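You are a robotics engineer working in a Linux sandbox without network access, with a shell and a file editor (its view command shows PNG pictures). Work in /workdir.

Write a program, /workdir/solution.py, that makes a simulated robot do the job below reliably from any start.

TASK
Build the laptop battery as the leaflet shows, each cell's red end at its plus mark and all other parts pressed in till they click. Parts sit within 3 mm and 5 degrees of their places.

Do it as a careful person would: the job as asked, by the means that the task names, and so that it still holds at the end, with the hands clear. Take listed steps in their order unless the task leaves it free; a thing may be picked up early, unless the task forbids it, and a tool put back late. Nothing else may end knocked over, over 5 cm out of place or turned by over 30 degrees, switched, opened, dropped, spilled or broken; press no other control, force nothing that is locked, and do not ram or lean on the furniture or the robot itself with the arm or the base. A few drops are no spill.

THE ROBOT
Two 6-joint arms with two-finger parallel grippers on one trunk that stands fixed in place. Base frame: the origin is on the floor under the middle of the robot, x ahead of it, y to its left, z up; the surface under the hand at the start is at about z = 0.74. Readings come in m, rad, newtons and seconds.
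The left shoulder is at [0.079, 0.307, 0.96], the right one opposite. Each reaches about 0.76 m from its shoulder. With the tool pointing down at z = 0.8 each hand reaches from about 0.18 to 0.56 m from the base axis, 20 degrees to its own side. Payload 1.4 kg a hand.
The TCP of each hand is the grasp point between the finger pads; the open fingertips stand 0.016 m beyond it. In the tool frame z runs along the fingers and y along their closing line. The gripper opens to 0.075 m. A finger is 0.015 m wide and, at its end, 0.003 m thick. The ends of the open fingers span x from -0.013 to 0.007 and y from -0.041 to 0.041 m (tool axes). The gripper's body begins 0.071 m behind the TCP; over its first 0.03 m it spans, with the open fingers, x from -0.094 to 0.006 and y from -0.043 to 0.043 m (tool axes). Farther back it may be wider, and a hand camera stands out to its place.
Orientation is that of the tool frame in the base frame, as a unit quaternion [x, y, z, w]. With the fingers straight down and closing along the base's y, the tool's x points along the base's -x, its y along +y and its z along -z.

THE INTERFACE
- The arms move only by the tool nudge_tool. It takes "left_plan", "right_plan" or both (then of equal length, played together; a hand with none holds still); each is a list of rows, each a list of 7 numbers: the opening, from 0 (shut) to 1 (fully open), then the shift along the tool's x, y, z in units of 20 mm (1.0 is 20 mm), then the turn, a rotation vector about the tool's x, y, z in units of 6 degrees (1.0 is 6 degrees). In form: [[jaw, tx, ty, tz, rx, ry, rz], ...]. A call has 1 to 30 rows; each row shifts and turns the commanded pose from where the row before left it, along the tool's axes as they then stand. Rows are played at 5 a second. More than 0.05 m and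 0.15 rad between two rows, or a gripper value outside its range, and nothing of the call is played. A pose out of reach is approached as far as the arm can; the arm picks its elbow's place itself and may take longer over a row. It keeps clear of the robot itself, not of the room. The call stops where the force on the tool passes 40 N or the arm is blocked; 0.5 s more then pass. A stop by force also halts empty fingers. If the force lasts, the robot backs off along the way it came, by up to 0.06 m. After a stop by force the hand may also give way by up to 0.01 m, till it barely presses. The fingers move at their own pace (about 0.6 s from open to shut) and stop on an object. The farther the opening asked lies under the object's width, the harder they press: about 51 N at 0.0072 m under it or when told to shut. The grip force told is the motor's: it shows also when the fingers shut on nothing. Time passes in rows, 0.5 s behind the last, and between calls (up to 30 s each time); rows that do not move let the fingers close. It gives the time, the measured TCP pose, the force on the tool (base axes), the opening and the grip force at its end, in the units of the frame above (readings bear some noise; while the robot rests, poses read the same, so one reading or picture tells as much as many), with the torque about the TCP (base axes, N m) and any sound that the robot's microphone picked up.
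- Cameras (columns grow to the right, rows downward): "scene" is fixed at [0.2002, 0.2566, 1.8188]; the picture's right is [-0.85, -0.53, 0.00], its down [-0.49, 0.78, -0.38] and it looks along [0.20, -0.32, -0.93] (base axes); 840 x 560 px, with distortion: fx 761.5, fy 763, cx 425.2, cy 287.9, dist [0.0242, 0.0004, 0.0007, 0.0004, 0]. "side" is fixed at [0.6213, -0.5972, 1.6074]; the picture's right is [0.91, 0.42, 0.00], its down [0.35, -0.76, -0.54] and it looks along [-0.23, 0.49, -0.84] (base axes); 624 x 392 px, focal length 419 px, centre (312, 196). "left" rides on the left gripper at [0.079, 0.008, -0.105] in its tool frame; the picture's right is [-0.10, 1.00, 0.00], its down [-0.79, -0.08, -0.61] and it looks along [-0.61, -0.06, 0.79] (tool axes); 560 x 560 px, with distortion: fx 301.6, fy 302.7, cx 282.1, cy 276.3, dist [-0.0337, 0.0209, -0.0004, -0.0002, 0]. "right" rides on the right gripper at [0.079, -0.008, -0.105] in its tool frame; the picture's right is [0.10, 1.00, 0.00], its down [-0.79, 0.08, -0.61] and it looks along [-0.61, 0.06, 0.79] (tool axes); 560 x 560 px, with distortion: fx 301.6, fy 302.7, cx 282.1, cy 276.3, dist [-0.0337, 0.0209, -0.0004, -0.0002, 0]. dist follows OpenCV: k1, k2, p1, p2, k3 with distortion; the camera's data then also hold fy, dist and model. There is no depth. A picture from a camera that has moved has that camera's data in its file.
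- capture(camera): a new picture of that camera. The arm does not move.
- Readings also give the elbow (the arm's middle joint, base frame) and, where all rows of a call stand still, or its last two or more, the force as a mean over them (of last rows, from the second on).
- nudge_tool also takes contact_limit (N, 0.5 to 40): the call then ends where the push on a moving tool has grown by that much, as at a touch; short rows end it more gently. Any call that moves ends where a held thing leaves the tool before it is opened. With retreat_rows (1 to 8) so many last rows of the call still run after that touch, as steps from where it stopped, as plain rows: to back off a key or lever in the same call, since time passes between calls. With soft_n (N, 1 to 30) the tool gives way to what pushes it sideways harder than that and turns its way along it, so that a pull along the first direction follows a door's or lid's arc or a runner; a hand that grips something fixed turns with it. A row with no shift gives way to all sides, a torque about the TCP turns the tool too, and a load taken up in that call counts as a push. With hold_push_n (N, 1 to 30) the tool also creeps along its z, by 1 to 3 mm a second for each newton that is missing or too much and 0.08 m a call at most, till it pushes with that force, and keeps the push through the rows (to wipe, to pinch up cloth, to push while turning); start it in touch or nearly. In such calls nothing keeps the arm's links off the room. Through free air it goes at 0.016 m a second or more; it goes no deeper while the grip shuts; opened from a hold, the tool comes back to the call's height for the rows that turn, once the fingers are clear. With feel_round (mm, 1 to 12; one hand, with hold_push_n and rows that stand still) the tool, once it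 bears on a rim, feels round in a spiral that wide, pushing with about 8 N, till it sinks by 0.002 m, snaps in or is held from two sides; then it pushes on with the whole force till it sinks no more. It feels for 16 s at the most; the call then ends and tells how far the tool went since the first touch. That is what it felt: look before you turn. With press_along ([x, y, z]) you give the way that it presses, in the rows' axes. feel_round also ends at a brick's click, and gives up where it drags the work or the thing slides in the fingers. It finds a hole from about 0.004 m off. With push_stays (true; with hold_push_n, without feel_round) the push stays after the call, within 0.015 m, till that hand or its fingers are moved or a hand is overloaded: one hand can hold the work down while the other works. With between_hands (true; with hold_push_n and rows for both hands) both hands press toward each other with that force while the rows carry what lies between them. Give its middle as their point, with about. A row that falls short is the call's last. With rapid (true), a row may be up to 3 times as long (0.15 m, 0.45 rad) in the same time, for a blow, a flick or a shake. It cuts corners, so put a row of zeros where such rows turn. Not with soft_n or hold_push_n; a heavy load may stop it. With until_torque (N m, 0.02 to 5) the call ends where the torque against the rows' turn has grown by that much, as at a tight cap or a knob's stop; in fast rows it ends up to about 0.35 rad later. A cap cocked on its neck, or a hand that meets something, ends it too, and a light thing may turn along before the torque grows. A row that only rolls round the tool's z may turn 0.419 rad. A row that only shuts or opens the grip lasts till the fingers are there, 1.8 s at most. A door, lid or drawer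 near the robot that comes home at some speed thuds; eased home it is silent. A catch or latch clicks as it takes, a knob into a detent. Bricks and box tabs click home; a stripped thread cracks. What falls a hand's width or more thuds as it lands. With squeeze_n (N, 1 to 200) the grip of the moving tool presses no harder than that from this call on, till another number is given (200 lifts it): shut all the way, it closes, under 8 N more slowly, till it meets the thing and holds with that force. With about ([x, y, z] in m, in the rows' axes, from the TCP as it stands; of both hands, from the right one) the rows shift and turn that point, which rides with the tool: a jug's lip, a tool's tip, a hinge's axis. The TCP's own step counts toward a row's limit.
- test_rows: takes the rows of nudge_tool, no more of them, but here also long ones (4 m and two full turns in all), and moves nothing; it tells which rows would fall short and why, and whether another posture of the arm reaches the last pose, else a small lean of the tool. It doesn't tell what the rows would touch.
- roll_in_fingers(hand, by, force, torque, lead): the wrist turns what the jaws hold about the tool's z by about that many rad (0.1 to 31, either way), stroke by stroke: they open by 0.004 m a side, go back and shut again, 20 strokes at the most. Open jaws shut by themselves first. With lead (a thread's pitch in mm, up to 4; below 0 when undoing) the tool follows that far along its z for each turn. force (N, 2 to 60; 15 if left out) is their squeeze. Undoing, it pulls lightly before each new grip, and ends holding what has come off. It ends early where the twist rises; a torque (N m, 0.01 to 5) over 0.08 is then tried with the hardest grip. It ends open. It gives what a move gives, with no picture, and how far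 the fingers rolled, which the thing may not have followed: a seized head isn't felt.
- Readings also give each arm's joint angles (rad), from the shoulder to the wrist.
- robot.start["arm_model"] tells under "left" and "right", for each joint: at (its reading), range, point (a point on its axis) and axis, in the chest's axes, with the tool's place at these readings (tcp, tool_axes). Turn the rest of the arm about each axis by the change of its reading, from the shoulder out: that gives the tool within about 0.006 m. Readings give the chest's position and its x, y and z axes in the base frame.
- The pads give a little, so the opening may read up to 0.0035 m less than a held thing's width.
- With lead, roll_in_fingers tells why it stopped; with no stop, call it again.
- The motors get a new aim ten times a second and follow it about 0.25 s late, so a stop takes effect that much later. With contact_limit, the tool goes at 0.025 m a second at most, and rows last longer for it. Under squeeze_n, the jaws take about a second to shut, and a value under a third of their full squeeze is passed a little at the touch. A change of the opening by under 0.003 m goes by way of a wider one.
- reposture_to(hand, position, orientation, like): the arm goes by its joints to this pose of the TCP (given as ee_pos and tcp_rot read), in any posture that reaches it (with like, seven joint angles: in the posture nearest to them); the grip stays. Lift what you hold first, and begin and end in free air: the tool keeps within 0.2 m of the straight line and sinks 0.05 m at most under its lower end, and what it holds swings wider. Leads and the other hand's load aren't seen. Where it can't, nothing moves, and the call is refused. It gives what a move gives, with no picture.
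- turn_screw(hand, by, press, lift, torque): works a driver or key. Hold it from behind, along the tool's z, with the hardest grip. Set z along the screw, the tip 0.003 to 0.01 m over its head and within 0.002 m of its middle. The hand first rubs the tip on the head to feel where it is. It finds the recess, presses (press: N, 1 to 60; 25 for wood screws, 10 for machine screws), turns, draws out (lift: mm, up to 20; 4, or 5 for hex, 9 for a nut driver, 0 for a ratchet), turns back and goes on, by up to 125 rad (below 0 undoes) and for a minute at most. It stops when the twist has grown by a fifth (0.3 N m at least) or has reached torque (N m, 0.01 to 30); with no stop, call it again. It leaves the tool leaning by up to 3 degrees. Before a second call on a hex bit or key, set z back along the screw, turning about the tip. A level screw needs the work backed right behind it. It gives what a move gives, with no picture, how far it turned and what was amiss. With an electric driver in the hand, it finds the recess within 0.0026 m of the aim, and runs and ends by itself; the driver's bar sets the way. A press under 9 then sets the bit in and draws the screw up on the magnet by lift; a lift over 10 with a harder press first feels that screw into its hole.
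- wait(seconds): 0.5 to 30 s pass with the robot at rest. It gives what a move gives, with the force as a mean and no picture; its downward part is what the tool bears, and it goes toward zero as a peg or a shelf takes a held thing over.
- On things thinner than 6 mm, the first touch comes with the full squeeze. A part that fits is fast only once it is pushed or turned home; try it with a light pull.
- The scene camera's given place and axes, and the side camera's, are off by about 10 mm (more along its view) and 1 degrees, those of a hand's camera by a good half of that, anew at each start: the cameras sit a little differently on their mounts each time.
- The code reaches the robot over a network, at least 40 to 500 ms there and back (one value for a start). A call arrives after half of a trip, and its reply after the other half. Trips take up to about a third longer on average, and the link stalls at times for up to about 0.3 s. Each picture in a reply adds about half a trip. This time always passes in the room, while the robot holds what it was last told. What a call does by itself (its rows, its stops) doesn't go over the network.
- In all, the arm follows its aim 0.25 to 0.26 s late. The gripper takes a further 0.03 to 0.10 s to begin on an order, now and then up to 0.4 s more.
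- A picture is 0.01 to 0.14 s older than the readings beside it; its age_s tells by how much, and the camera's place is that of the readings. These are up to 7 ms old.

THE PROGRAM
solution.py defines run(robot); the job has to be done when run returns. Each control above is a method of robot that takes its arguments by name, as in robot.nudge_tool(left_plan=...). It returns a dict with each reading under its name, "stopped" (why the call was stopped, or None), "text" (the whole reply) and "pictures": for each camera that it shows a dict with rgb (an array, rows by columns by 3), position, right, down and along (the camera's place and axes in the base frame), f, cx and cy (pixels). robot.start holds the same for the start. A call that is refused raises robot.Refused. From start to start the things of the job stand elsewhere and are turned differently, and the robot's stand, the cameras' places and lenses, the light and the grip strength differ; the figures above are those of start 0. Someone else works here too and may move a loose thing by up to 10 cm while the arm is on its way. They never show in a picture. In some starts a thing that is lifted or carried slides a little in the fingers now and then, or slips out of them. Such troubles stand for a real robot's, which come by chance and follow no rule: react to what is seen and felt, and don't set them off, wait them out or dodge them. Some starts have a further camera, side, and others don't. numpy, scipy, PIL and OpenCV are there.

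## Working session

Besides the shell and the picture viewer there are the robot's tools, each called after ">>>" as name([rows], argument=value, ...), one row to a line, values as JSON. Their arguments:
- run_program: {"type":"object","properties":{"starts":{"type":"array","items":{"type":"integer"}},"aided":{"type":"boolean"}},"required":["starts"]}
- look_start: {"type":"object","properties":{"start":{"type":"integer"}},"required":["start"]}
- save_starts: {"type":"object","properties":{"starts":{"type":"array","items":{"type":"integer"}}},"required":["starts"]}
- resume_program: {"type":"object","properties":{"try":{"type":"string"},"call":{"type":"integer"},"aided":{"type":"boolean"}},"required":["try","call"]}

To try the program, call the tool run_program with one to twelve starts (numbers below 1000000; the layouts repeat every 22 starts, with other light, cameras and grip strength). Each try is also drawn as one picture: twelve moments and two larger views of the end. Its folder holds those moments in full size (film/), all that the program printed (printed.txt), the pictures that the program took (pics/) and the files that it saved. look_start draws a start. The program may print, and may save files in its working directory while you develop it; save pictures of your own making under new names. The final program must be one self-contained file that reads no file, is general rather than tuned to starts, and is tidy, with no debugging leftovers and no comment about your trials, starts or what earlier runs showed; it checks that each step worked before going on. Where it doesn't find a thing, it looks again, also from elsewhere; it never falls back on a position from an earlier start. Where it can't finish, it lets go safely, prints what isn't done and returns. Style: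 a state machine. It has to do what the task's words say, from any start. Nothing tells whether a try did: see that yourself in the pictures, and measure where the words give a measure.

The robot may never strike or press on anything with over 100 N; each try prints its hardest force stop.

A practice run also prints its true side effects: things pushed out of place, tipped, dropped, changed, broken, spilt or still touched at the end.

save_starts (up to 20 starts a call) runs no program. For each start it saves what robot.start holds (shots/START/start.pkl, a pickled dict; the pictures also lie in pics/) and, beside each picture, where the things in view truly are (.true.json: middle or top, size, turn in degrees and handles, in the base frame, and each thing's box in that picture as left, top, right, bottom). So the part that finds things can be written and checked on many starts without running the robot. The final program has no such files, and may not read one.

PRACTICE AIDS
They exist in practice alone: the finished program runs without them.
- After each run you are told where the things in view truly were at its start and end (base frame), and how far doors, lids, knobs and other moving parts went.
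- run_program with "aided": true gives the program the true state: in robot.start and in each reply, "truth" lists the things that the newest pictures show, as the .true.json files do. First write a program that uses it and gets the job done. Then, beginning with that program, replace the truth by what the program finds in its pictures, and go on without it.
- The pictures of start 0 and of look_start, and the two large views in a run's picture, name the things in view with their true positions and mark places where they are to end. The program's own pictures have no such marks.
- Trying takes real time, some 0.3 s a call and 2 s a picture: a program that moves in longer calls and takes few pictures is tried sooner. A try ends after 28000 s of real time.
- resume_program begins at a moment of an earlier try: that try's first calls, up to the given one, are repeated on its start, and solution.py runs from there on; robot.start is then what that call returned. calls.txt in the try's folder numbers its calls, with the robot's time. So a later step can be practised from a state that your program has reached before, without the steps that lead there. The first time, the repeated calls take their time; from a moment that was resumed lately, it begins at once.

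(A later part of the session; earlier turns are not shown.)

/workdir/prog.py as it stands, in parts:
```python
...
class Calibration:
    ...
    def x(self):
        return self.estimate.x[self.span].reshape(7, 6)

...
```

```bash
cd /workdir; ls runs/054_start110 runs/054_start110/film; python -c "
from PIL import Image
print(Image.open('runs/054_start110/film.png').size)"; cat ev.py | head -40
```

```text
runs/054_start110:
calls.txt
film
film.png
pics
printed.txt
solution.py

runs/054_start110/film:
00_0s.png
01_42s.png
02_97s.png
03_167s.png
04_235s.png
05_328s.png
06_511s.png
07_700s.png
08_867s.png
09_1013s.png
10_1252s.png
11_1443s.png
(1280, 1000)
"ev.py runprefix...: irregular events per part"
import sys,glob,re
for pre in sys.argv[1:]:
  for d in sorted(glob.glob('/workdir/runs/%s*/'%pre)):
    out=[]; cur=None; n=None; call=0
    try: L=open(d+'log.txt').read().split('\n')
    except: continue
    for l in L:
        m=re.match(r'STATE (\w+) call (\d+) real\d+ cpu\d+ (\d+) ?(.*?)( HEARD.*)?$',l)
        if m:
            call=int(m[2])
            if m[3]!=n: n=m[3]; cur=[n+':'+(m[4].split() or [''])[-1][:5]+'@%d'%call]; out.append(cur); seen={}
            s=m[1]; seen[s]=seen.get(s,0)+1
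            if s in('search','set_down','mend','take_back','recover','abandon','examine'): cur.append(s[:5].upper()+'@%d'%call)
            elif s=='insert' and seen[s]>1: cur.append('ins')
            elif s=='approach' and prev=='choose' and prev2=='approach': cur.append('moved')
            prev2=globals().get('prev'); prev=s
        elif cur is not None:
            w=l.split()
            if not w: continue
            if w[0]=='pick' and 'STAGED' in l: cur.append('stg%.0f'%float(w[2]))
            elif w[0]=='pick' and len(w)>2 and float(w[2])>40: cur.append('cost%.0f'%float(w[2]))
            elif w[0]=='astray': cur.append('astray%.0f'%float(w[1]))
            elif w[0]=='rub': cur.append('r')
            elif w[0]=='again': cur.append('a')
            elif w[0]=='tapped' and cur[0].split(':')[1].startswith('cell'): cur.append('t')
            elif w[0]=='pinched': cur.append('p')
            elif w[0]=='gripped' and float(w[1])<0.002: cur.append('EMPTY')
            elif w[0]=='JOLT': cur.append(l.strip()[5:60])
            elif w[0]=='hold':
                x=float(l.split('[')[1].split()[0])
                if abs(x)>1.6 or float(w[1])<0.3: cur.append('h%.1f/%.1f'%(x,float(w[1])))
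            elif w[0]=='Traceback': cur.append('TRACEBACK')
        if cur is not None and 'pop' in l: cur.append('POP')
    print(d.split('/')[-2],'|',' | '.join(re.sub(r'(r )+r',lambda m:'r%d'%m[0].count('r'),' '.join(c)) for c in out if len(c)>1 and c[1:]!=['p'])[:1500])
```

View /workdir/runs/054_start117/film.png

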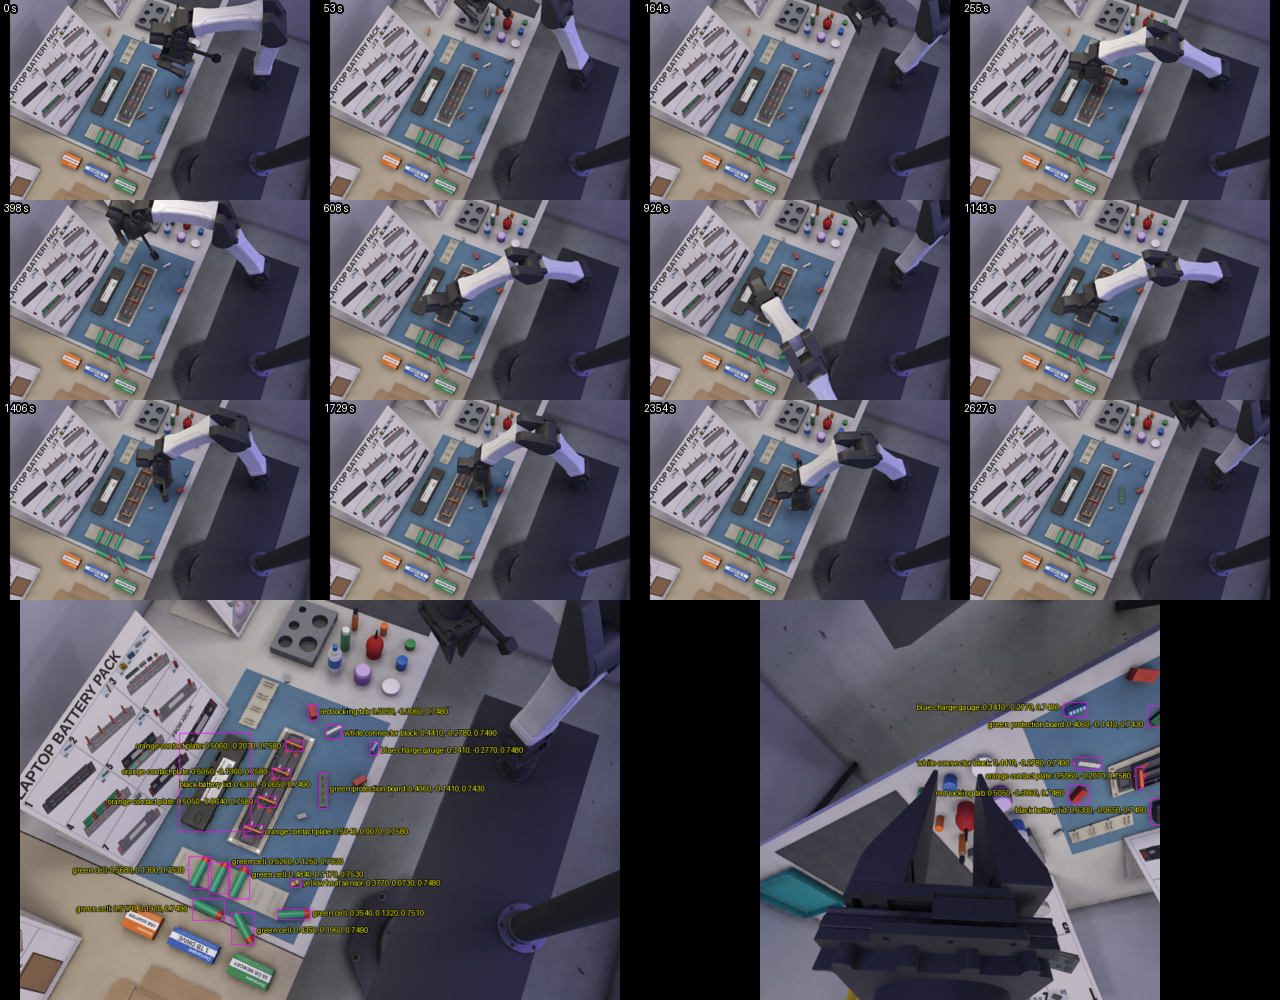

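```bash
cd /workdir && python -c "
from PIL import Image
print(Image.open('runs/054_start110/film/11_1443s.png').size)"; ls runs/054_start110/pics | tail -4; cat > ends.py <<'E'
"ends.py run: montage of the end views (scene, large)"
import sys,glob,numpy as np,cv2
ims=[]
for d in sorted(glob.glob('runs/%s_*'%sys.argv[1])):
    im=cv2.imread(d+'/film.png')[600:1000,20:620].copy()
    cv2.putText(im,d.split('start')[-1],(5,22),0,0.8,(255,255,255),2); ims.append(im)
while len(ims)%6: ims.append(0*ims[0])
for k in range(0,len(ims),6):
    cv2.imwrite('v/ends%d.png'%(k//6),np.vstack([np.hstack(ims[k+i:k+i+2]) for i in (0,2,4)]))
E
python ends.py 054
```

```text
(640, 400)
960_right.json
960_right.png
969_right.json
969_right.png
```

View /workdir/v/ends0.png

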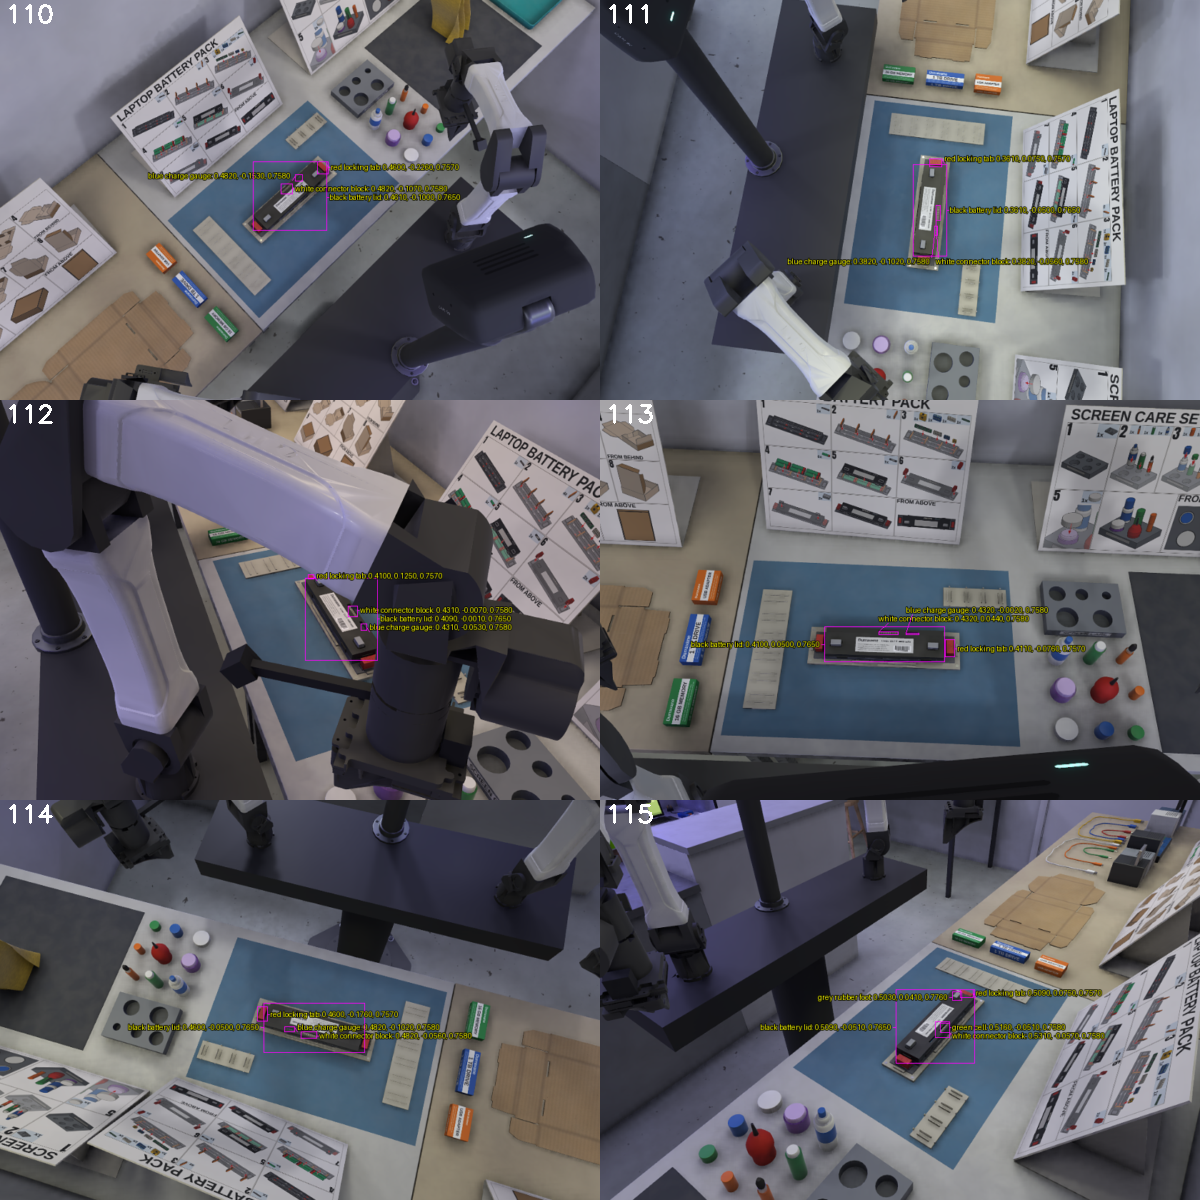

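```bash
cd /workdir && cat > ends.py <<'E'
"ends.py run: montage of the end views (last film frame, zoomed on the tray)"
import sys,glob,numpy as np,cv2
ims=[]
for d in sorted(glob.glob('runs/%s_*'%sys.argv[1])):
    big=cv2.imread(d+'/film.png')[600:1000,0:640].astype(int)
    m=(big[...,0]>150)&(big[...,2]>150)&(big[...,1]<70)
    ys,xs=np.nonzero(m); f=cv2.imread(sorted(glob.glob(d+'/film/*.png'))[-1])
    cx,cy=((xs.min()+xs.max())//2,(ys.min()+ys.max())//2) if len(xs) else (320,200)
    f=cv2.copyMakeBorder(f,100,100,100,100,cv2.BORDER_CONSTANT)
    im=cv2.resize(f[cy+100-85:cy+100+85,cx+100-85:cx+100+85],(425,425),interpolation=cv2.INTER_CUBIC)
    im=np.uint8(255*(im/255.)**0.75)
    cv2.putText(im,d.split('start')[-1],(5,22),0,0.8,(0,255,255),2); ims.append(im)
while len(ims)%4: ims.append(0*ims[0])
cv2.imwrite('v/ends.png',np.vstack([np.hstack(ims[k:k+4]) for k in range(0,len(ims),4)]))
E
python ends.py 054
```

```text
(no output)
```

View /workdir/v/ends.png

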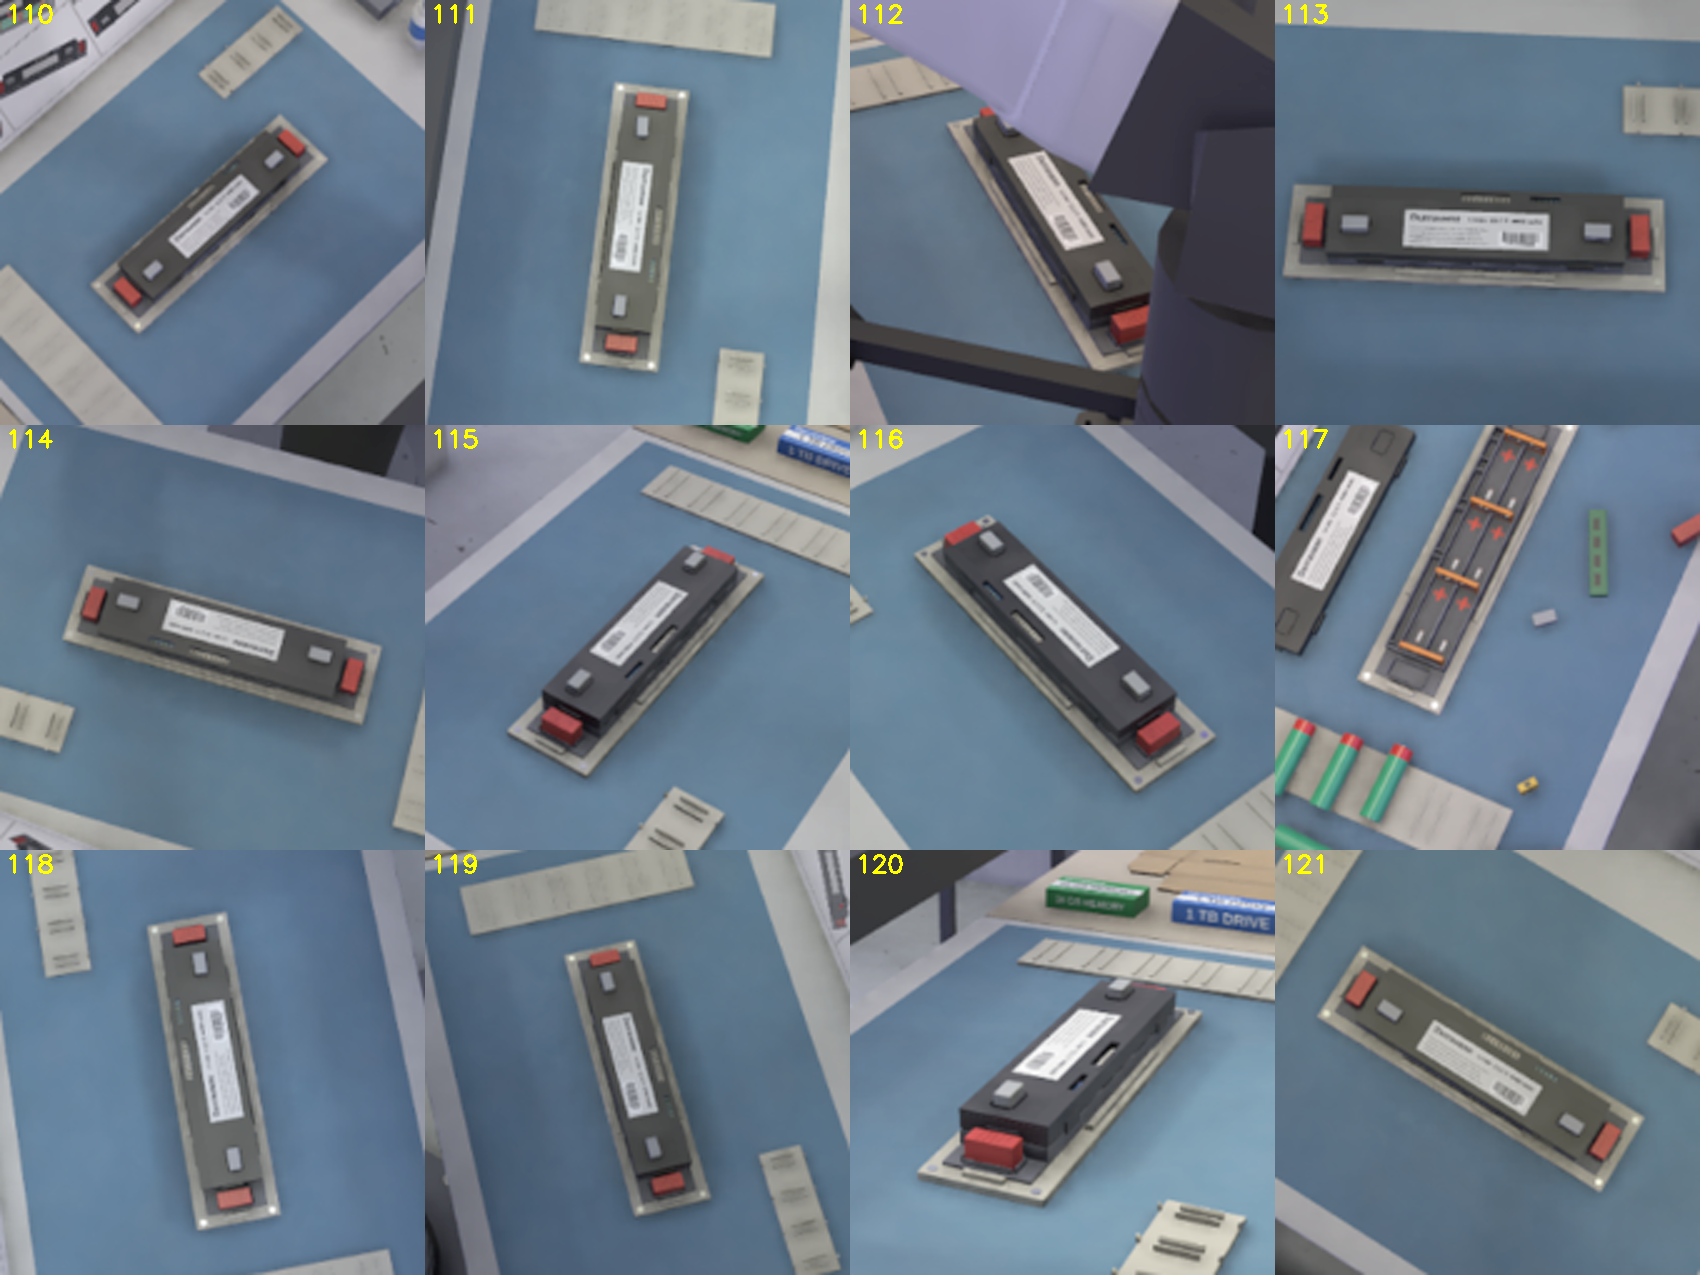

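```bash
cd /workdir && cp -r src src_c15a && head -c 1500 runs/054_start117/calls.txt; echo; wc -l runs/054_start117/calls.txt; grep -n -i "snap\|thud\|pop\|left the tool\|heard" runs/054_start117/calls.txt | cut -c1-220 | head -30; ls runs/054_start117/pics | wc -l
```

```text
1 4.2 s nudge_tool
2 6.7 s nudge_tool
3 6.8 s capture
4 9.8 s nudge_tool
5 9.9 s capture
6 14.2 s nudge_tool
7 14.3 s capture
8 18.8 s nudge_tool
9 19.0 s capture
10 22.4 s nudge_tool
11 22.5 s capture
12 25.4 s nudge_tool
13 25.5 s capture
14 28.9 s nudge_tool
15 29.0 s capture
16 34.7 s nudge_tool
17 34.8 s capture
18 37.6 s nudge_tool
19 41.4 s nudge_tool
20 41.5 s capture
21 44.0 s nudge_tool
22 44.1 s capture
23 46.5 s nudge_tool
24 46.6 s capture
25 48.6 s nudge_tool
26 48.7 s capture
27 51.3 s nudge_tool
28 51.4 s capture
29 53.4 s nudge_tool
30 53.5 s capture
31 55.7 s nudge_tool
32 55.8 s capture
33 58.3 s nudge_tool
34 58.4 s capture
35 60.8 s nudge_tool
36 60.9 s capture
37 63.0 s nudge_tool
38 63.1 s capture
39 64.9 s nudge_tool
40 65.0 s capture
41 67.9 s nudge_tool
42 72.2 s nudge_tool
43 72.3 s capture
44 75.2 s nudge_tool
45 75.3 s capture
46 80.7 s nudge_tool
47 80.9 s capture
48 85.4 s nudge_tool
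49 85.5 s capture
50 88.8 s nudge_tool
51 89.0 s capture
52 92.0 s nudge_tool
53 92.1 s capture
54 95.5 s nudge_tool
55 95.6 s capture
56 101.3 s nudge_tool
57 101.4 s capture
58 104.0 s nudge_tool
59 106.9 s nudge_tool
60 107.0 s capture
61 109.6 s nudge_tool
62 109.7 s capture
63 111.9 s nudge_tool
64 112.0 s capture
65 114.2 s nudge_tool
66 114.3 s capture
67 116.8 s nudge_tool
68 116.9 s capture
69 118.8 s nudge_tool
70 119.0 s capture
71 121.2 s nudge_tool
72 121.3 s capture
73 123.6 s nudge_tool
74 123.7 s capture
75 126.2 s nudge_tool
76 126.3 s capture
77 12
1685 runs/054_start117/calls.txt
602
```

```bash
cd /workdir && cat src/k_plan.py src/e_parts.py
```

```text
# ---------------------------------------------------------------- planning (costs are in points; 30 is a detour)

DETOUR = 30.0
WIDEST = 0.07


def finger_points(opening):
    """Points on the fingers (tool frame), for one opening or a stack of them."""
    z, share, side, outer = choices(np.array([16, 12, 6, -1, -10, -22, -38, -50, -62]) * MM, np.linspace(0, 1, 4), (-1, 1), (0, 1))
    thick, back = finger_section(z)
    y = side * (np.asarray(opening)[..., None] / 2 + outer * thick)
    return np.stack(np.broadcast_arrays(back + share * (FINGER_FRONT - back), y, z), -1)


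def fingertip(R):
    """The lowest point of the shut fingertips (tool frame), for one orientation or a stack of them."""
    x = 1.5 * MM - 5.4 * MM * np.clip(R[..., 2, 0] / 0.2, -1, 1)
    return np.stack([x, 0 * x, 0 * x + TIP], -1)


def bulk_points():
    """Points on the gripper's body and its camera (tool frame)."""
    slabs = [choices(np.linspace(-0.094, 0.006, 6), np.linspace(-half, half, count), [z])
             for half, count, z in ((0.045, 5, -0.071), (0.08, 8, -0.1), (0.05, 4, -0.16))]
    slabs += [choices([x], (-0.03, 0.0, 0.03), [z]) for x, z in ((0.062, -0.118), (0.079, -0.105), (0.094, -0.094), (0.108, -0.115))]
    return np.vstack([np.stack(slab, -1) for slab in slabs])


BULK = bulk_points()


def backed(T, distance):
    """Tool poses, drawn back along the fingers."""
    return shifted(T, -distance * T[..., :3, 2])


def sight_cost(poses):
    """The cost of the beam coming between the hand's camera and its fingertips; over DETOUR, it hides them."""
    return np.interp(beam_gap(placed(poses, SIGHT)), (5 * MM, 6 * MM, 23 * MM), (2 * DETOUR, 10, 0))


def reach_cost(arm, poses, others):
    """The cost of working between two poses: joints near their limits, the beam in the way or the view, a straight elbow."""
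    room = np.minimum(arm.room(poses), arm.room(others))
    bend = np.minimum(arm.bend(poses), arm.bend(others))
    cost = 60 * np.maximum(0.2 - room, 0) + 8 * np.maximum(0.9 - bend, 0) + 110 * np.clip(0.6 - bend, 0, 0.3) + sight_cost(poses)
    return np.where(room > 0.03, cost, np.inf)


def table_cost(heights):
    """The cost of sets of points (the last axis) on the gripper's body coming near the table."""
    lowest = heights.min(-1) - TABLE_Z
    return np.maximum(0.012 - lowest, 0) * 500 + np.maximum(0.003 - lowest, 0) * 15000


class Surroundings:
    """What the hand may run into: the table's maps, posed shapes, and whatever made it fail at some poses before."""

    def __init__(self, table, bodies, failures):
        self.table, self.bodies, self.failures = table, bodies, failures

    def crowding(self, P, margin, radius=0.0):
        """The cost of sets of balls (the last axis but one) coming within the margin of the bodies."""
        cost, low, high = np.zeros(P.shape[:-2]), P.reshape(-1, 3).min(0), P.reshape(-1, 3).max(0)
        near = P[..., 2] < TABLE_Z + 0.04 + margin + radius
        for shape, T in self.bodies:
            corners = apply(T, shape.corners)
            if (corners.max(0) > low - margin - radius).all() and (corners.min(0) < high + margin + radius).all():
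                away = np.full(near.shape, np.inf)
                away[near] = shape.distance(apply(inv(T), P[near])) - radius
                away = away.min(-1)
                cost += 8 * np.clip(1 - away / margin, 0, 1) + 12 * np.clip(-away / MM, 0, 5)
        return cost

    def cost(self, poses, points, margin):
        """The cost of the hand, with these further points, standing at each of the poses."""
        fingers, body = placed(poses, points), placed(poses, BULK)
        P = np.concatenate([fingers, body], -2)
        near_beam = np.maximum(0.02 - beam_gap(fingers), 0)
        height, cost = P[..., 2] - TABLE_Z, 400 * near_beam + 20000 * np.maximum(near_beam - 0.014, 0)
        cost += table_cost(body[..., 2] - self.table.RACK * self.table.at(self.table.racks, body))
        for heights, costs in ((self.table.heights, (0, 20, 100)), (self.table.near_heights, (0, 6, 15))):
            top = self.table.at(heights, P)
            cost += np.interp(np.where(top > 0, top + 0.005 - height, 0).max(-1), (0, 0.02, 0.05), costs)
        for T in self.failures:
            cost += 12 * np.exp(-((poses - T) ** 2 / [0.3, 0.3, 0.3, 0.08 ** 2]).sum((-1, -2)))
        return cost + self.crowding(fingers, margin) + self.crowding(body, 3 * MM, 7 * MM)


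class Part:
    """A loose part; whether it may not stand level, whether it may be something else, and how often it was tried in vain."""

    def __init__(self, kind, T, askew=False, doubtful=False):
        self.kind, self.pose, self.askew, self.doubtful, self.snags = kind, T, askew, doubtful, 0


class Grips:
    """The ways to grip a part: the tool's pose in the part's frame before (pick) and after (hold) the fingers shut.

    Some turn a toppled part by a quarter toward upright (stands); by the others it can only be moved as it lies.
    Those that lean far scoop up a thin part at the end of the arm's reach."""

    PITCHES, SCOOPS = np.r_[np.arange(-54, 55, 6), -51, 51], (-51, -46, -41, 41, 46, 51)

    def __init__(self, kind, P):
        P = pose(levelled(P[:3, :3]), P[:3, 3]) if abs(P[2, :3]).max() < math.cos(12 * DEGREE) else P
        rows, upright, height = [], P[2, 2] > 0.8, kind.size[abs(P[2, :3]).argmax()]
        level = np.argsort(abs(P[2, :3]))[:2]
        for axis, run in zip(level, kind.size[level[::-1]]):
            if kind.size[axis] < WIDEST:
                skews = np.array([0, -5, 5, -10, 10, -18, 18, -25, 25][:9 if run > kind.size[axis] else 3])
                alongs = np.array([0, -0.5, 0.5, -1, 1]) * (run / 2 - 0.012) if run > 0.035 else [0] if upright else [-run / 6, run / 6]
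                rows.append(np.stack(choices([axis], [run], (0, 180), self.PITCHES, alongs, skews, (0, -5, 5), (12, 6)), 1))
                if upright and kind.size[axis] < 0.008:
                    rows.append(np.stack(choices([axis], [run], (0, 180), self.PITCHES[3:16], alongs[:3], skews[:5], self.SCOOPS, [14]), 1))
        axis, run, flip, pitch, along, skew, lean, slack = np.vstack(rows).T
        self.axis = axis = axis.astype(int)
        self.width = kind.size[axis]
        self.opening = np.minimum(self.width / np.cos(skew * DEGREE) + 0.025 * abs(np.tan(skew * DEGREE)) + slack * MM, FULL_OPENING)
        heading = np.degrees(np.arctan2(P[1, axis], P[0, axis])) - 90 + flip
        scoop = abs(lean) > 5
        self.fit_to_seat = upright & ~scoop & (axis == 1) & (abs(pitch) <= 30) & (abs(skew) <= 10) & (abs(along) < 0.06)
        raised, lying = P[2, 3] - height / 2 > TABLE_Z + 7 * MM, abs(P[2, 2]) < 0.8
        lift = np.maximum(kind.lift, height / 3 * ((abs(pitch) > 45) | raised))
        lift = np.minimum(lift, np.select([self.fit_to_seat | raised & ~lying, scoop, lying & (height < 0.01), abs(pitch) > 45],
                                          [1, -1.5 * MM, 0.5 * MM, 0.45 * height], height / 4))
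        middle = P[:3, 3] + along[:, None] * P[:3, level.sum() - axis].T

        def tool(skew, lean):
            R = pointing(heading + skew, pitch, lean)
            lowest = placed(pose(R), finger_points(self.opening)[:, :16])[..., 2].min(1)
            place = middle - R @ [1 * MM, 0, 13 * MM]
            place[:, 2] = middle[:, 2] - height / 2 + lift - lowest
            return inv(P) @ pose(R, place)

        self.pick, self.hold = tool(skew, lean), tool(0 * skew, 0 * lean)
        self.cost = (0.25 * abs(pitch) + 0.02 * np.maximum(abs(pitch) - 30, 0) ** 2 + abs(skew) * (0.3 + 6 * run)
                     + 0.8 * abs(lean) + 55 * scoop + 40 * abs(along) / run
                     + 1.2 * np.maximum(12 - (self.opening - self.width) / MM, 0) + 5 * (axis != 1))
        self.rests, self.stands = np.tile(levelled(P[:3, :3]), (len(axis), 1, 1)), np.full(len(axis), upright)
        if not upright:
            self.add_turning(kind, kind.rests[1:] if P[2, 2] < -0.8 else kind.rests[:1])

    def add_turning(self, kind, rests):
        """Find the grips by which the part can be put down in one of these ways, and add what that costs."""
        least = np.full(len(self.cost), DETOUR)
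        for rest in rests:
            poses = shifted(pose(rest) @ self.hold, UP * (TABLE_Z + abs(rest[2]) @ kind.size / 2))
            tips = placed(poses, finger_points(self.width)[:, :16])[..., 2].min(1) - TABLE_Z
            cost = table_cost(placed(poses, BULK)[..., 2]) + 5000 * np.maximum(MM - tips, 0)
            better = (self.axis == kind.long) & (cost < least)
            self.rests[better], self.stands[better], least[better] = rest, True, cost[better]
        self.cost += np.where(self.stands, least, 2 * DETOUR)


def seating_costs(arm, seat, tray, holds, around=None):
    """For each hold and each way into the seat, what it costs; with around, the neighbours count too."""
    kind = seat.kind
    poses = shifted(tray @ seat.ways @ holds[:, None], UP * kind.drop)
    cost = seat.costs + reach_cost(arm, poses, shifted(poses, UP * (kind.rim + 0.02)))
    cost += 10 * np.maximum(0.9 - arm.bend(poses), 0) + 0.3 * np.degrees(np.arccos(np.clip(-holds[:, None, 2, 2], -1, 1)))
    return cost + (around.cost(poses, finger_points(kind.size[1] + kind.slack), 1.5 * MM) if around else 0)


class Pick:
    """The cheapest way for an arm to take a part to a seat, at once (direct) or by way of a free spot.

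    It is blind if the part cannot be seen well from where it is gripped."""

    def __init__(self, arm, part, seat, tray, around, bound):
        self.arm, self.part, self.cost = arm, part, bound
        grips = Grips(part.kind, part.pose)
        poses = part.pose @ grips.pick
        own = grips.cost + reach_cost(arm, poses, backed(poses, 0.05))
        least = np.full(len(own), DETOUR)
        k = grips.fit_to_seat & (own < bound)
        least[k] = np.minimum(seating_costs(arm, seat, tray, grips.hold[k]).min(1), DETOUR)
        for k in np.array_split(np.argsort(own + least), len(least) // 120):
            if (own + least)[k[0]] >= self.cost:
                break
            seating = np.where(least[k] < DETOUR, seating_costs(arm, seat, tray, grips.hold[k], around).min(1), np.inf)
            risk = around.cost(poses[k], finger_points(grips.opening[k]), 4 * MM)
            cost = own[k] + np.where(part.doubtful & (risk > 20), np.inf, risk) + np.minimum(seating, DETOUR)
            if cost.min() < self.cost:
                best, self.cost, self.direct = k[cost.argmin()], cost.min(), seating[cost.argmin()] < DETOUR
                self.grip, self.opening, self.axis = grips.pick[best], grips.opening[best], grips.axis[best]
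                self.width, self.rest = part.kind.size[self.axis], np.eye(3) if part.pose[2, 2] > 0.8 else grips.rests[best]
                grazing = abs(part.pose[2, 2]) < 0.8 and (poses[best, :3, :3] @ arm.mount[:3, 2])[2] > -0.35
                self.blind = grazing or sight_cost(poses[best]) > DETOUR


class Rake:
    """The cheapest way for an arm to set a fingertip on the table behind a part and rake it toward its base."""

    opening, blind = FULL_OPENING, True

    def __init__(self, arm, part, around):
        self.arm, self.part = arm, part
        inward, points = unit((arm.kin.base - part.pose[:3, 3]) * [1, 1, 0]), finger_points(self.opening)
        slant, turn, pitch, lean = choices((-15, 0, 15), np.r_[-110:-69:10, 70:111:10], (-18, 0, 18), np.r_[-69:-44:3, 45:70:3, -30:31:15])
        R = pointing(np.angle(complex(*inward[:2]), deg=True) + turn, pitch, lean)
        ways = Rotation.from_euler("z", slant[:, None], degrees=True).apply(inward)
        ends = placed(pose(R), points[:16].reshape(4, 4, 3).mean(0))
        tips = np.c_[ends[np.arange(len(R)), ends[..., 2].argmin(1), :2], placed(pose(R), points)[..., 2].min(1)]
        behind = (part.kind.size / 2 / np.maximum(abs(ways @ part.pose[:3, :3]), 1e-3)).min(1, keepdims=True) + 9 * MM
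        poses = pose(R, np.r_[part.pose[:2, 3], TABLE_Z] - behind * ways - tips)
        cost = 3 * DETOUR + 0.2 * abs(slant) + 20 * (1 + R[:, 2, 2]) + reach_cost(arm, poses, shifted(poses, 0.07 * ways))
        cost += np.max([around.cost(shifted(poses, far * ways), points, 0.015) for far in (0, 0.035, 0.07)], 0)
        self.cost, self.grip, self.way = cost.min(), inv(part.pose) @ poses[cost.argmin()], 0.07 * ways[cost.argmin()]


def free_spot(pick, hold, seat, arms, tray, around):
    """Where to put a held part so that one of the arms can take it to its seat, or stand it up, from there."""
    arm, kind, table = pick.arm, seat.kind, around.table
    x, y, yaw = choices(np.arange(-0.18, 0.2, 0.02), np.arange(-0.24, 0.25, 0.04), np.arange(0, 360, 30))
    spots = tray @ pose(Rotation.from_euler("z", yaw[:, None], degrees=True).as_matrix() @ pick.rest, np.c_[x, y, 0 * x])
    spots[:, 2, 3] = TABLE_Z + abs(pick.rest[2]) @ kind.size / 2
    body = np.stack(choices(*(np.linspace(-size / 2, size / 2, 2 + int(size / 0.012)) for size in kind.size)), -1)
    bare = table.mat & ~table.grown(table.racks | table.jig, 0.02) & ~table.grown(table.clutter, 0.012)
    cost = reach_cost(arm, spots @ hold, shifted(spots @ hold, UP * 0.03)) + 20 * np.hypot(x, y) + 60 * np.maximum(0.3 - spots[:, 0, 3], 0)
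    k = np.isfinite(cost) & table.at(bare, placed(spots, body)).all(1)
    if not k.any():
        return None
    spots = spots[k]
    cost = cost[k] + sum(weight * around.crowding(placed(spots, body), room) for weight, room in ((3, 0.03), (12, 0.01)))
    grips, onward, next_grips = Grips(kind, pose(pick.rest, UP * TABLE_Z)), np.full(len(spots), 3 * DETOUR), 0 * spots + hold
    upright = pick.rest[2, 2] > 0.9
    k = np.nonzero((grips.fit_to_seat if upright else grips.stands) & (abs(grips.pick - grips.hold).max((1, 2)) < 1e-6))[0]
    for other in arms if len(k) else ():
        after = grips.cost[k] + 4 * (other is not arm) + (seating_costs(other, seat, tray, grips.hold[k], around).min(1) if upright else 0)
        for grip, price in zip(grips.pick[k][np.argsort(after)[:24]], np.sort(after)):
            price = price + reach_cost(other, spots @ grip, backed(spots @ grip, 0.05))
            next_grips[price < onward], onward = grip, np.minimum(onward, price)
    k = np.argsort(cost + onward)[:400]
    cost = cost[k] + onward[k] + sum(around.cost(spots[k] @ T, finger_points(pick.width + 0.012), 6 * MM) for T in (hold, next_grips[k]))
    return spots[k[cost.argmin()]]


# ---------------------------------------------------------------- the kit

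def tray_solids():
    """The tray. Origin: between the cell rows on its floor; x toward the channel, plus marks toward -y."""
    solids = [("tray", -22.75, 32.8, -135, 135, -3.65, -0.05),
              ("rim", -22.75, -20.5, -112.1, 112.1, 0, 8.15), ("rim", 30.5, 32.8, -112.1, 112.1, 0, 8.15),
              ("rim", 20.5, 22.6, -109.85, 109.85, 0, 8.15)]
    for y in (-71, 0, 71):
        solids += [("rim", -1.36, 1.36, y - 32.3, y + 32.3, 0, 8.05)]
        for x in (-11, 11):
            solids += [("plus", x - 6.25, x + 6.25, y - 22.4, y - 18.8, -0.05, 0),
                       ("plus", x - 1.8, x + 1.8, y - 26.85, y - 14.35, -0.05, 0),
                       ("minus", x - 1.8, x + 1.8, y + 15.55, y + 25.65, -0.05, 0)]
    return solids + [("rim", -20.5, 30.5, s * 109.85, s * 112.1, 0, 8.15) for s in (-1, 1)]


def jig_solids():
    """The jig, in the frame of a tray that lies midway between its stops."""
    solids = [("jig", -33.55, 43.55, -145.9, 145.9, -4.0, -3.65),
              ("jig", -29.3, -25.2, -60.8, 60.8, -3.65, 0.6), ("jig", 35.2, 39.3, -60.8, 60.8, -3.65, 0.6)]
    return solids + [("jig", -7.5, 17.5, s * 137.25, s * 141.7, -3.65, 0.6) for s in (-1, 1)]


def block_shape(size, colour, marks=None):
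    """A block about its middle, less its rounded edges; marks: colour, count, pitch, length, width on top, height."""
    x, y, z = (np.array(size) - 0.7) / 2
    solids = [(colour, -x, x, -y, y, -z, z)]
    if marks:
        ink, count, pitch, length, width, height = marks
        for at in (np.arange(count) - (count - 1) / 2) * pitch:
            solids += [(ink, at - length / 2, at + length / 2, -y - 0.2, y + 0.2, -height / 2, height / 2)]
            if width:
                solids += [(ink, at - length / 2, at + length / 2, -width / 2, width / 2, z + 0.1, z + 0.2)]
    return Shape(solids, spacing=1.0)


def cell_shape():
    """A cell about its middle, its red end toward +x."""
    return Shape([("green", -32.2, 23.6, -9, 9, -9, 9), ("red", 23.6, 32.2, -9.1, 9.1, -9.1, 9.1)], round_=True)


def lid_shape():
    """The lid about the middle of its height; its windows lie on the side of +y."""
    top, skirt = 7.25, -4.4
    solids = [("lid", -112.2, 112.2, -27.8, 27.8, skirt, top), ("label", -54.8, 54.8, -20.8, 9.3, top, top + 0.05),
              ("hole", -12.5, 24.7, 17.7, 24.2, top, top + 0.05), ("hole", 40.0, 63.4, 18.7, 23.2, top, top + 0.05)]
    for s in (-1, 1):
        solids += [("lid", s * 112.2, s * 114.3, -9.8, 9.8, -top, -0.3)]
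        solids += [("lid", s * 69.4, s * 89.3, u * 27.8, u * 29.8, -top, -0.3) for u in (-1, 1)]
    return Shape(solids, spacing=2.0)


class Kind:
    """A sort of part. Its frame: origin in the middle, x along its length, z up when it is fitted.

    In mm: lift is how far over its underside the fingertips grip it, rim how far over its seat it may catch,
    drop how far over its seat it is let go, and slack how far the fingers then open. Pale parts resemble the racks."""

    def __init__(self, name, size, shape, lift=9.5, rim=8.15, drop=1.5, slack=6.0, pale=False):
        self.name, self.size, self.directed = name, np.array(size) * MM, isinstance(shape, Shape)
        self.shape = shape if self.directed else block_shape(size, *shape)
        self.lift, self.rim, self.drop, self.slack, self.pale = lift * MM, rim * MM, drop * MM, slack * MM, pale
        self.long = self.size[:2].argmax()
        self.rests = [rot(np.eye(3)[self.long] * turn * DEGREE) for turn in ((0,) if self.directed else (0, 90, -90))]
        self.flip = pose(rot(np.eye(3)[self.long] * math.pi))
        self.square = not self.directed and abs(self.size[2] - self.size[1 - self.long]) < 2.5 * MM


class Seat:
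    """A part's place in the tray (mm, degrees), the ways in which it may go in, and what each costs."""

    def __init__(self, kind, x, y, yaw, floor=0.0):
        self.kind, self.pose = kind, pose(rot_z(yaw * DEGREE), np.array([x, y, floor]) * MM + UP * kind.size[2] / 2)
        flip, roll = choices((0, 180)[:2 - kind.directed], (0, -7, 7, -14, 14) if kind is CELL else (0, -3, 3))
        self.ways = self.pose @ pose(Rotation.from_euler("ZX", np.c_[flip, roll], degrees=True).as_matrix())
        self.costs = abs(roll) * (0.6 if kind is CELL else 5.0)
        self.ways[:, :2, 3] += MM * np.array({LID: (1.2, 0.1), CELL: (0, 1.8)}.get(kind, 0))

    def distance(self, other):
        """The gap between two seats' parts."""
        reach = sum(abs(seat.pose[:2, :3]) @ seat.kind.size / 2 for seat in (self, other))
        return (abs(self.pose - other.pose)[:2, 3] - reach).max()


TRAY, JIG = Shape(tray_solids(), spacing=2.0), Shape(jig_solids(), spacing=2.0)
TRAY_IN_JIG = Shape(tray_solids() + jig_solids(), spacing=2.0)
PLATE = Kind("contact plate", (40, 5, 18), ("orange", ("steel", 1, 0, 33.5, 0, 9)))
BOARD = Kind("protection board", (80, 7, 16), ("board", ("chip", 4, 17.25, 10.8, 4.8, 5.6)))
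CONNECTOR = Kind("connector block", (38, 7, 18), ("white", ("gold", 8, 4.4, 1.3, 4.5, 6)), pale=True)
GAUGE = Kind("charge gauge", (26, 7, 17), ("blue", ("lamp", 5, 4.6, 2.2, 4.9, 6)))
SENSOR = Kind("heat sensor", (16, 7, 17), ("yellow", ("chip", 1, 0, 4.8, 4.8, 5.6)))
CELL = Kind("cell", (65, 18, 18), cell_shape(), lift=3, rim=18, drop=21.5)
LID = Kind("lid", (224.4, 55.6, 14.5), lid_shape(), lift=3, rim=9, drop=11, slack=12)
TAB = Kind("locking tab", (14, 30, 16), ("red",), rim=4.5, drop=0)
PAD = Kind("grey pad", (20, 11.2, 8), ("grey",), lift=4, rim=3.5, drop=0, pale=True)

LEAFLET = ([Seat(PLATE, 0, y, 0) for y in (-106.5, -35.5, 35.5, 106.5)]
           + [Seat(kind, 26.5, y, 90) for kind, y in ((BOARD, 63.7), (CONNECTOR, -5.95), (GAUGE, -51.6), (SENSOR, -89.4))]
           + [Seat(CELL, x, y, -90) for y in (-71, 0, 71) for x in (11, -11)]
           + [Seat(LID, 5, 0, -90, floor=6.7)]
           + [Seat(TAB, 5, y, 90) for y in (-125, 125)]
           + [Seat(PAD, -0.75, y, 90, floor=22.3) for y in (-91.2, 91.2)])
```

```bash
cd /workdir && cat > seq.py <<'E'
"seq.py dir from to [step] : montage of pictures (centre crops)"
import sys,glob,numpy as np,cv2,os
d=glob.glob('runs/%s*'%sys.argv[1])[0]; a,b=int(sys.argv[2]),int(sys.argv[3]); st=int(sys.argv[4]) if len(sys.argv)>4 else 1
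fs=sorted([(int(os.path.basename(f).split('_')[0]),f) for f in glob.glob(d+'/pics/*.png')]); fs=[x for x in fs if a<=x[0]<=b][::st][:48]
ims=[]
for n,f in fs:
    im=cv2.imread(f)[120:440,120:440]; im=cv2.resize(im,(220,220),interpolation=cv2.INTER_AREA); im=np.uint8(255*(im/255.)**0.75)
    cv2.putText(im,os.path.basename(f)[:-4][:6],(3,16),0,0.55,(0,255,255),2); ims.append(im)
while len(ims)%8: ims.append(0*ims[0])
cv2.imwrite('v/seq.png',np.vstack([np.hstack(ims[k:k+8]) for k in range(0,len(ims),8)]))
E
awk '{print $1,$2}' runs/054_start117/calls.txt | awk 'NR%100==0' | tr '\n' ';'; python seq.py 054_start117 230 520 2
```

```text
100 194.5;200 326.5;300 519.8;400 672.5;500 830.4;600 965.9;700 1126.9;800 1274.3;900 1413.7;1000 1561.2;1100 1706.3;1200 1852.2;1300 1999.5;1400 2166.5;1500 2329.2;1600 2488.9;
```

View /workdir/v/seq.png

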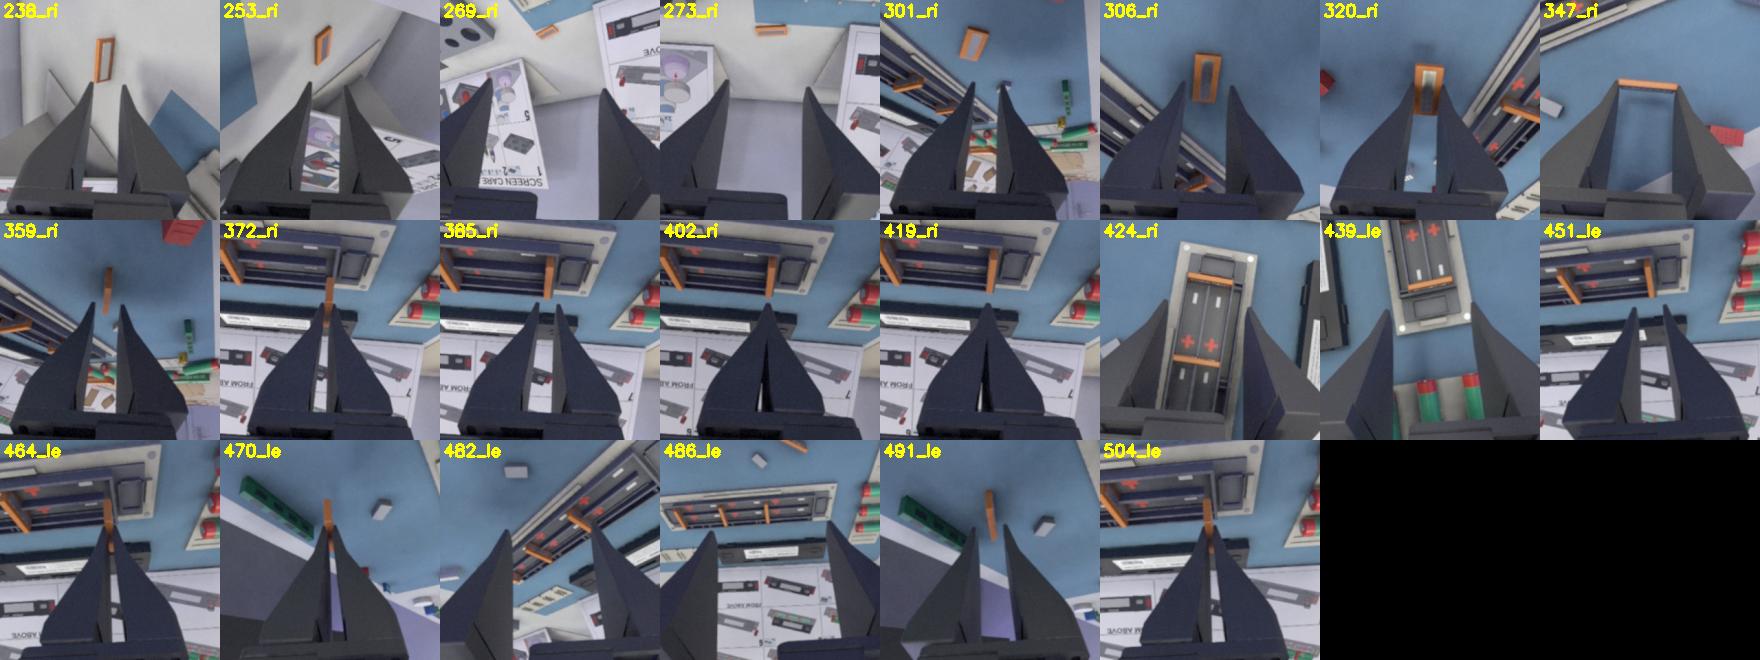

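```bash
cd /workdir && python seq.py 054_start117 504 900 3
```

```text
(no output)
```

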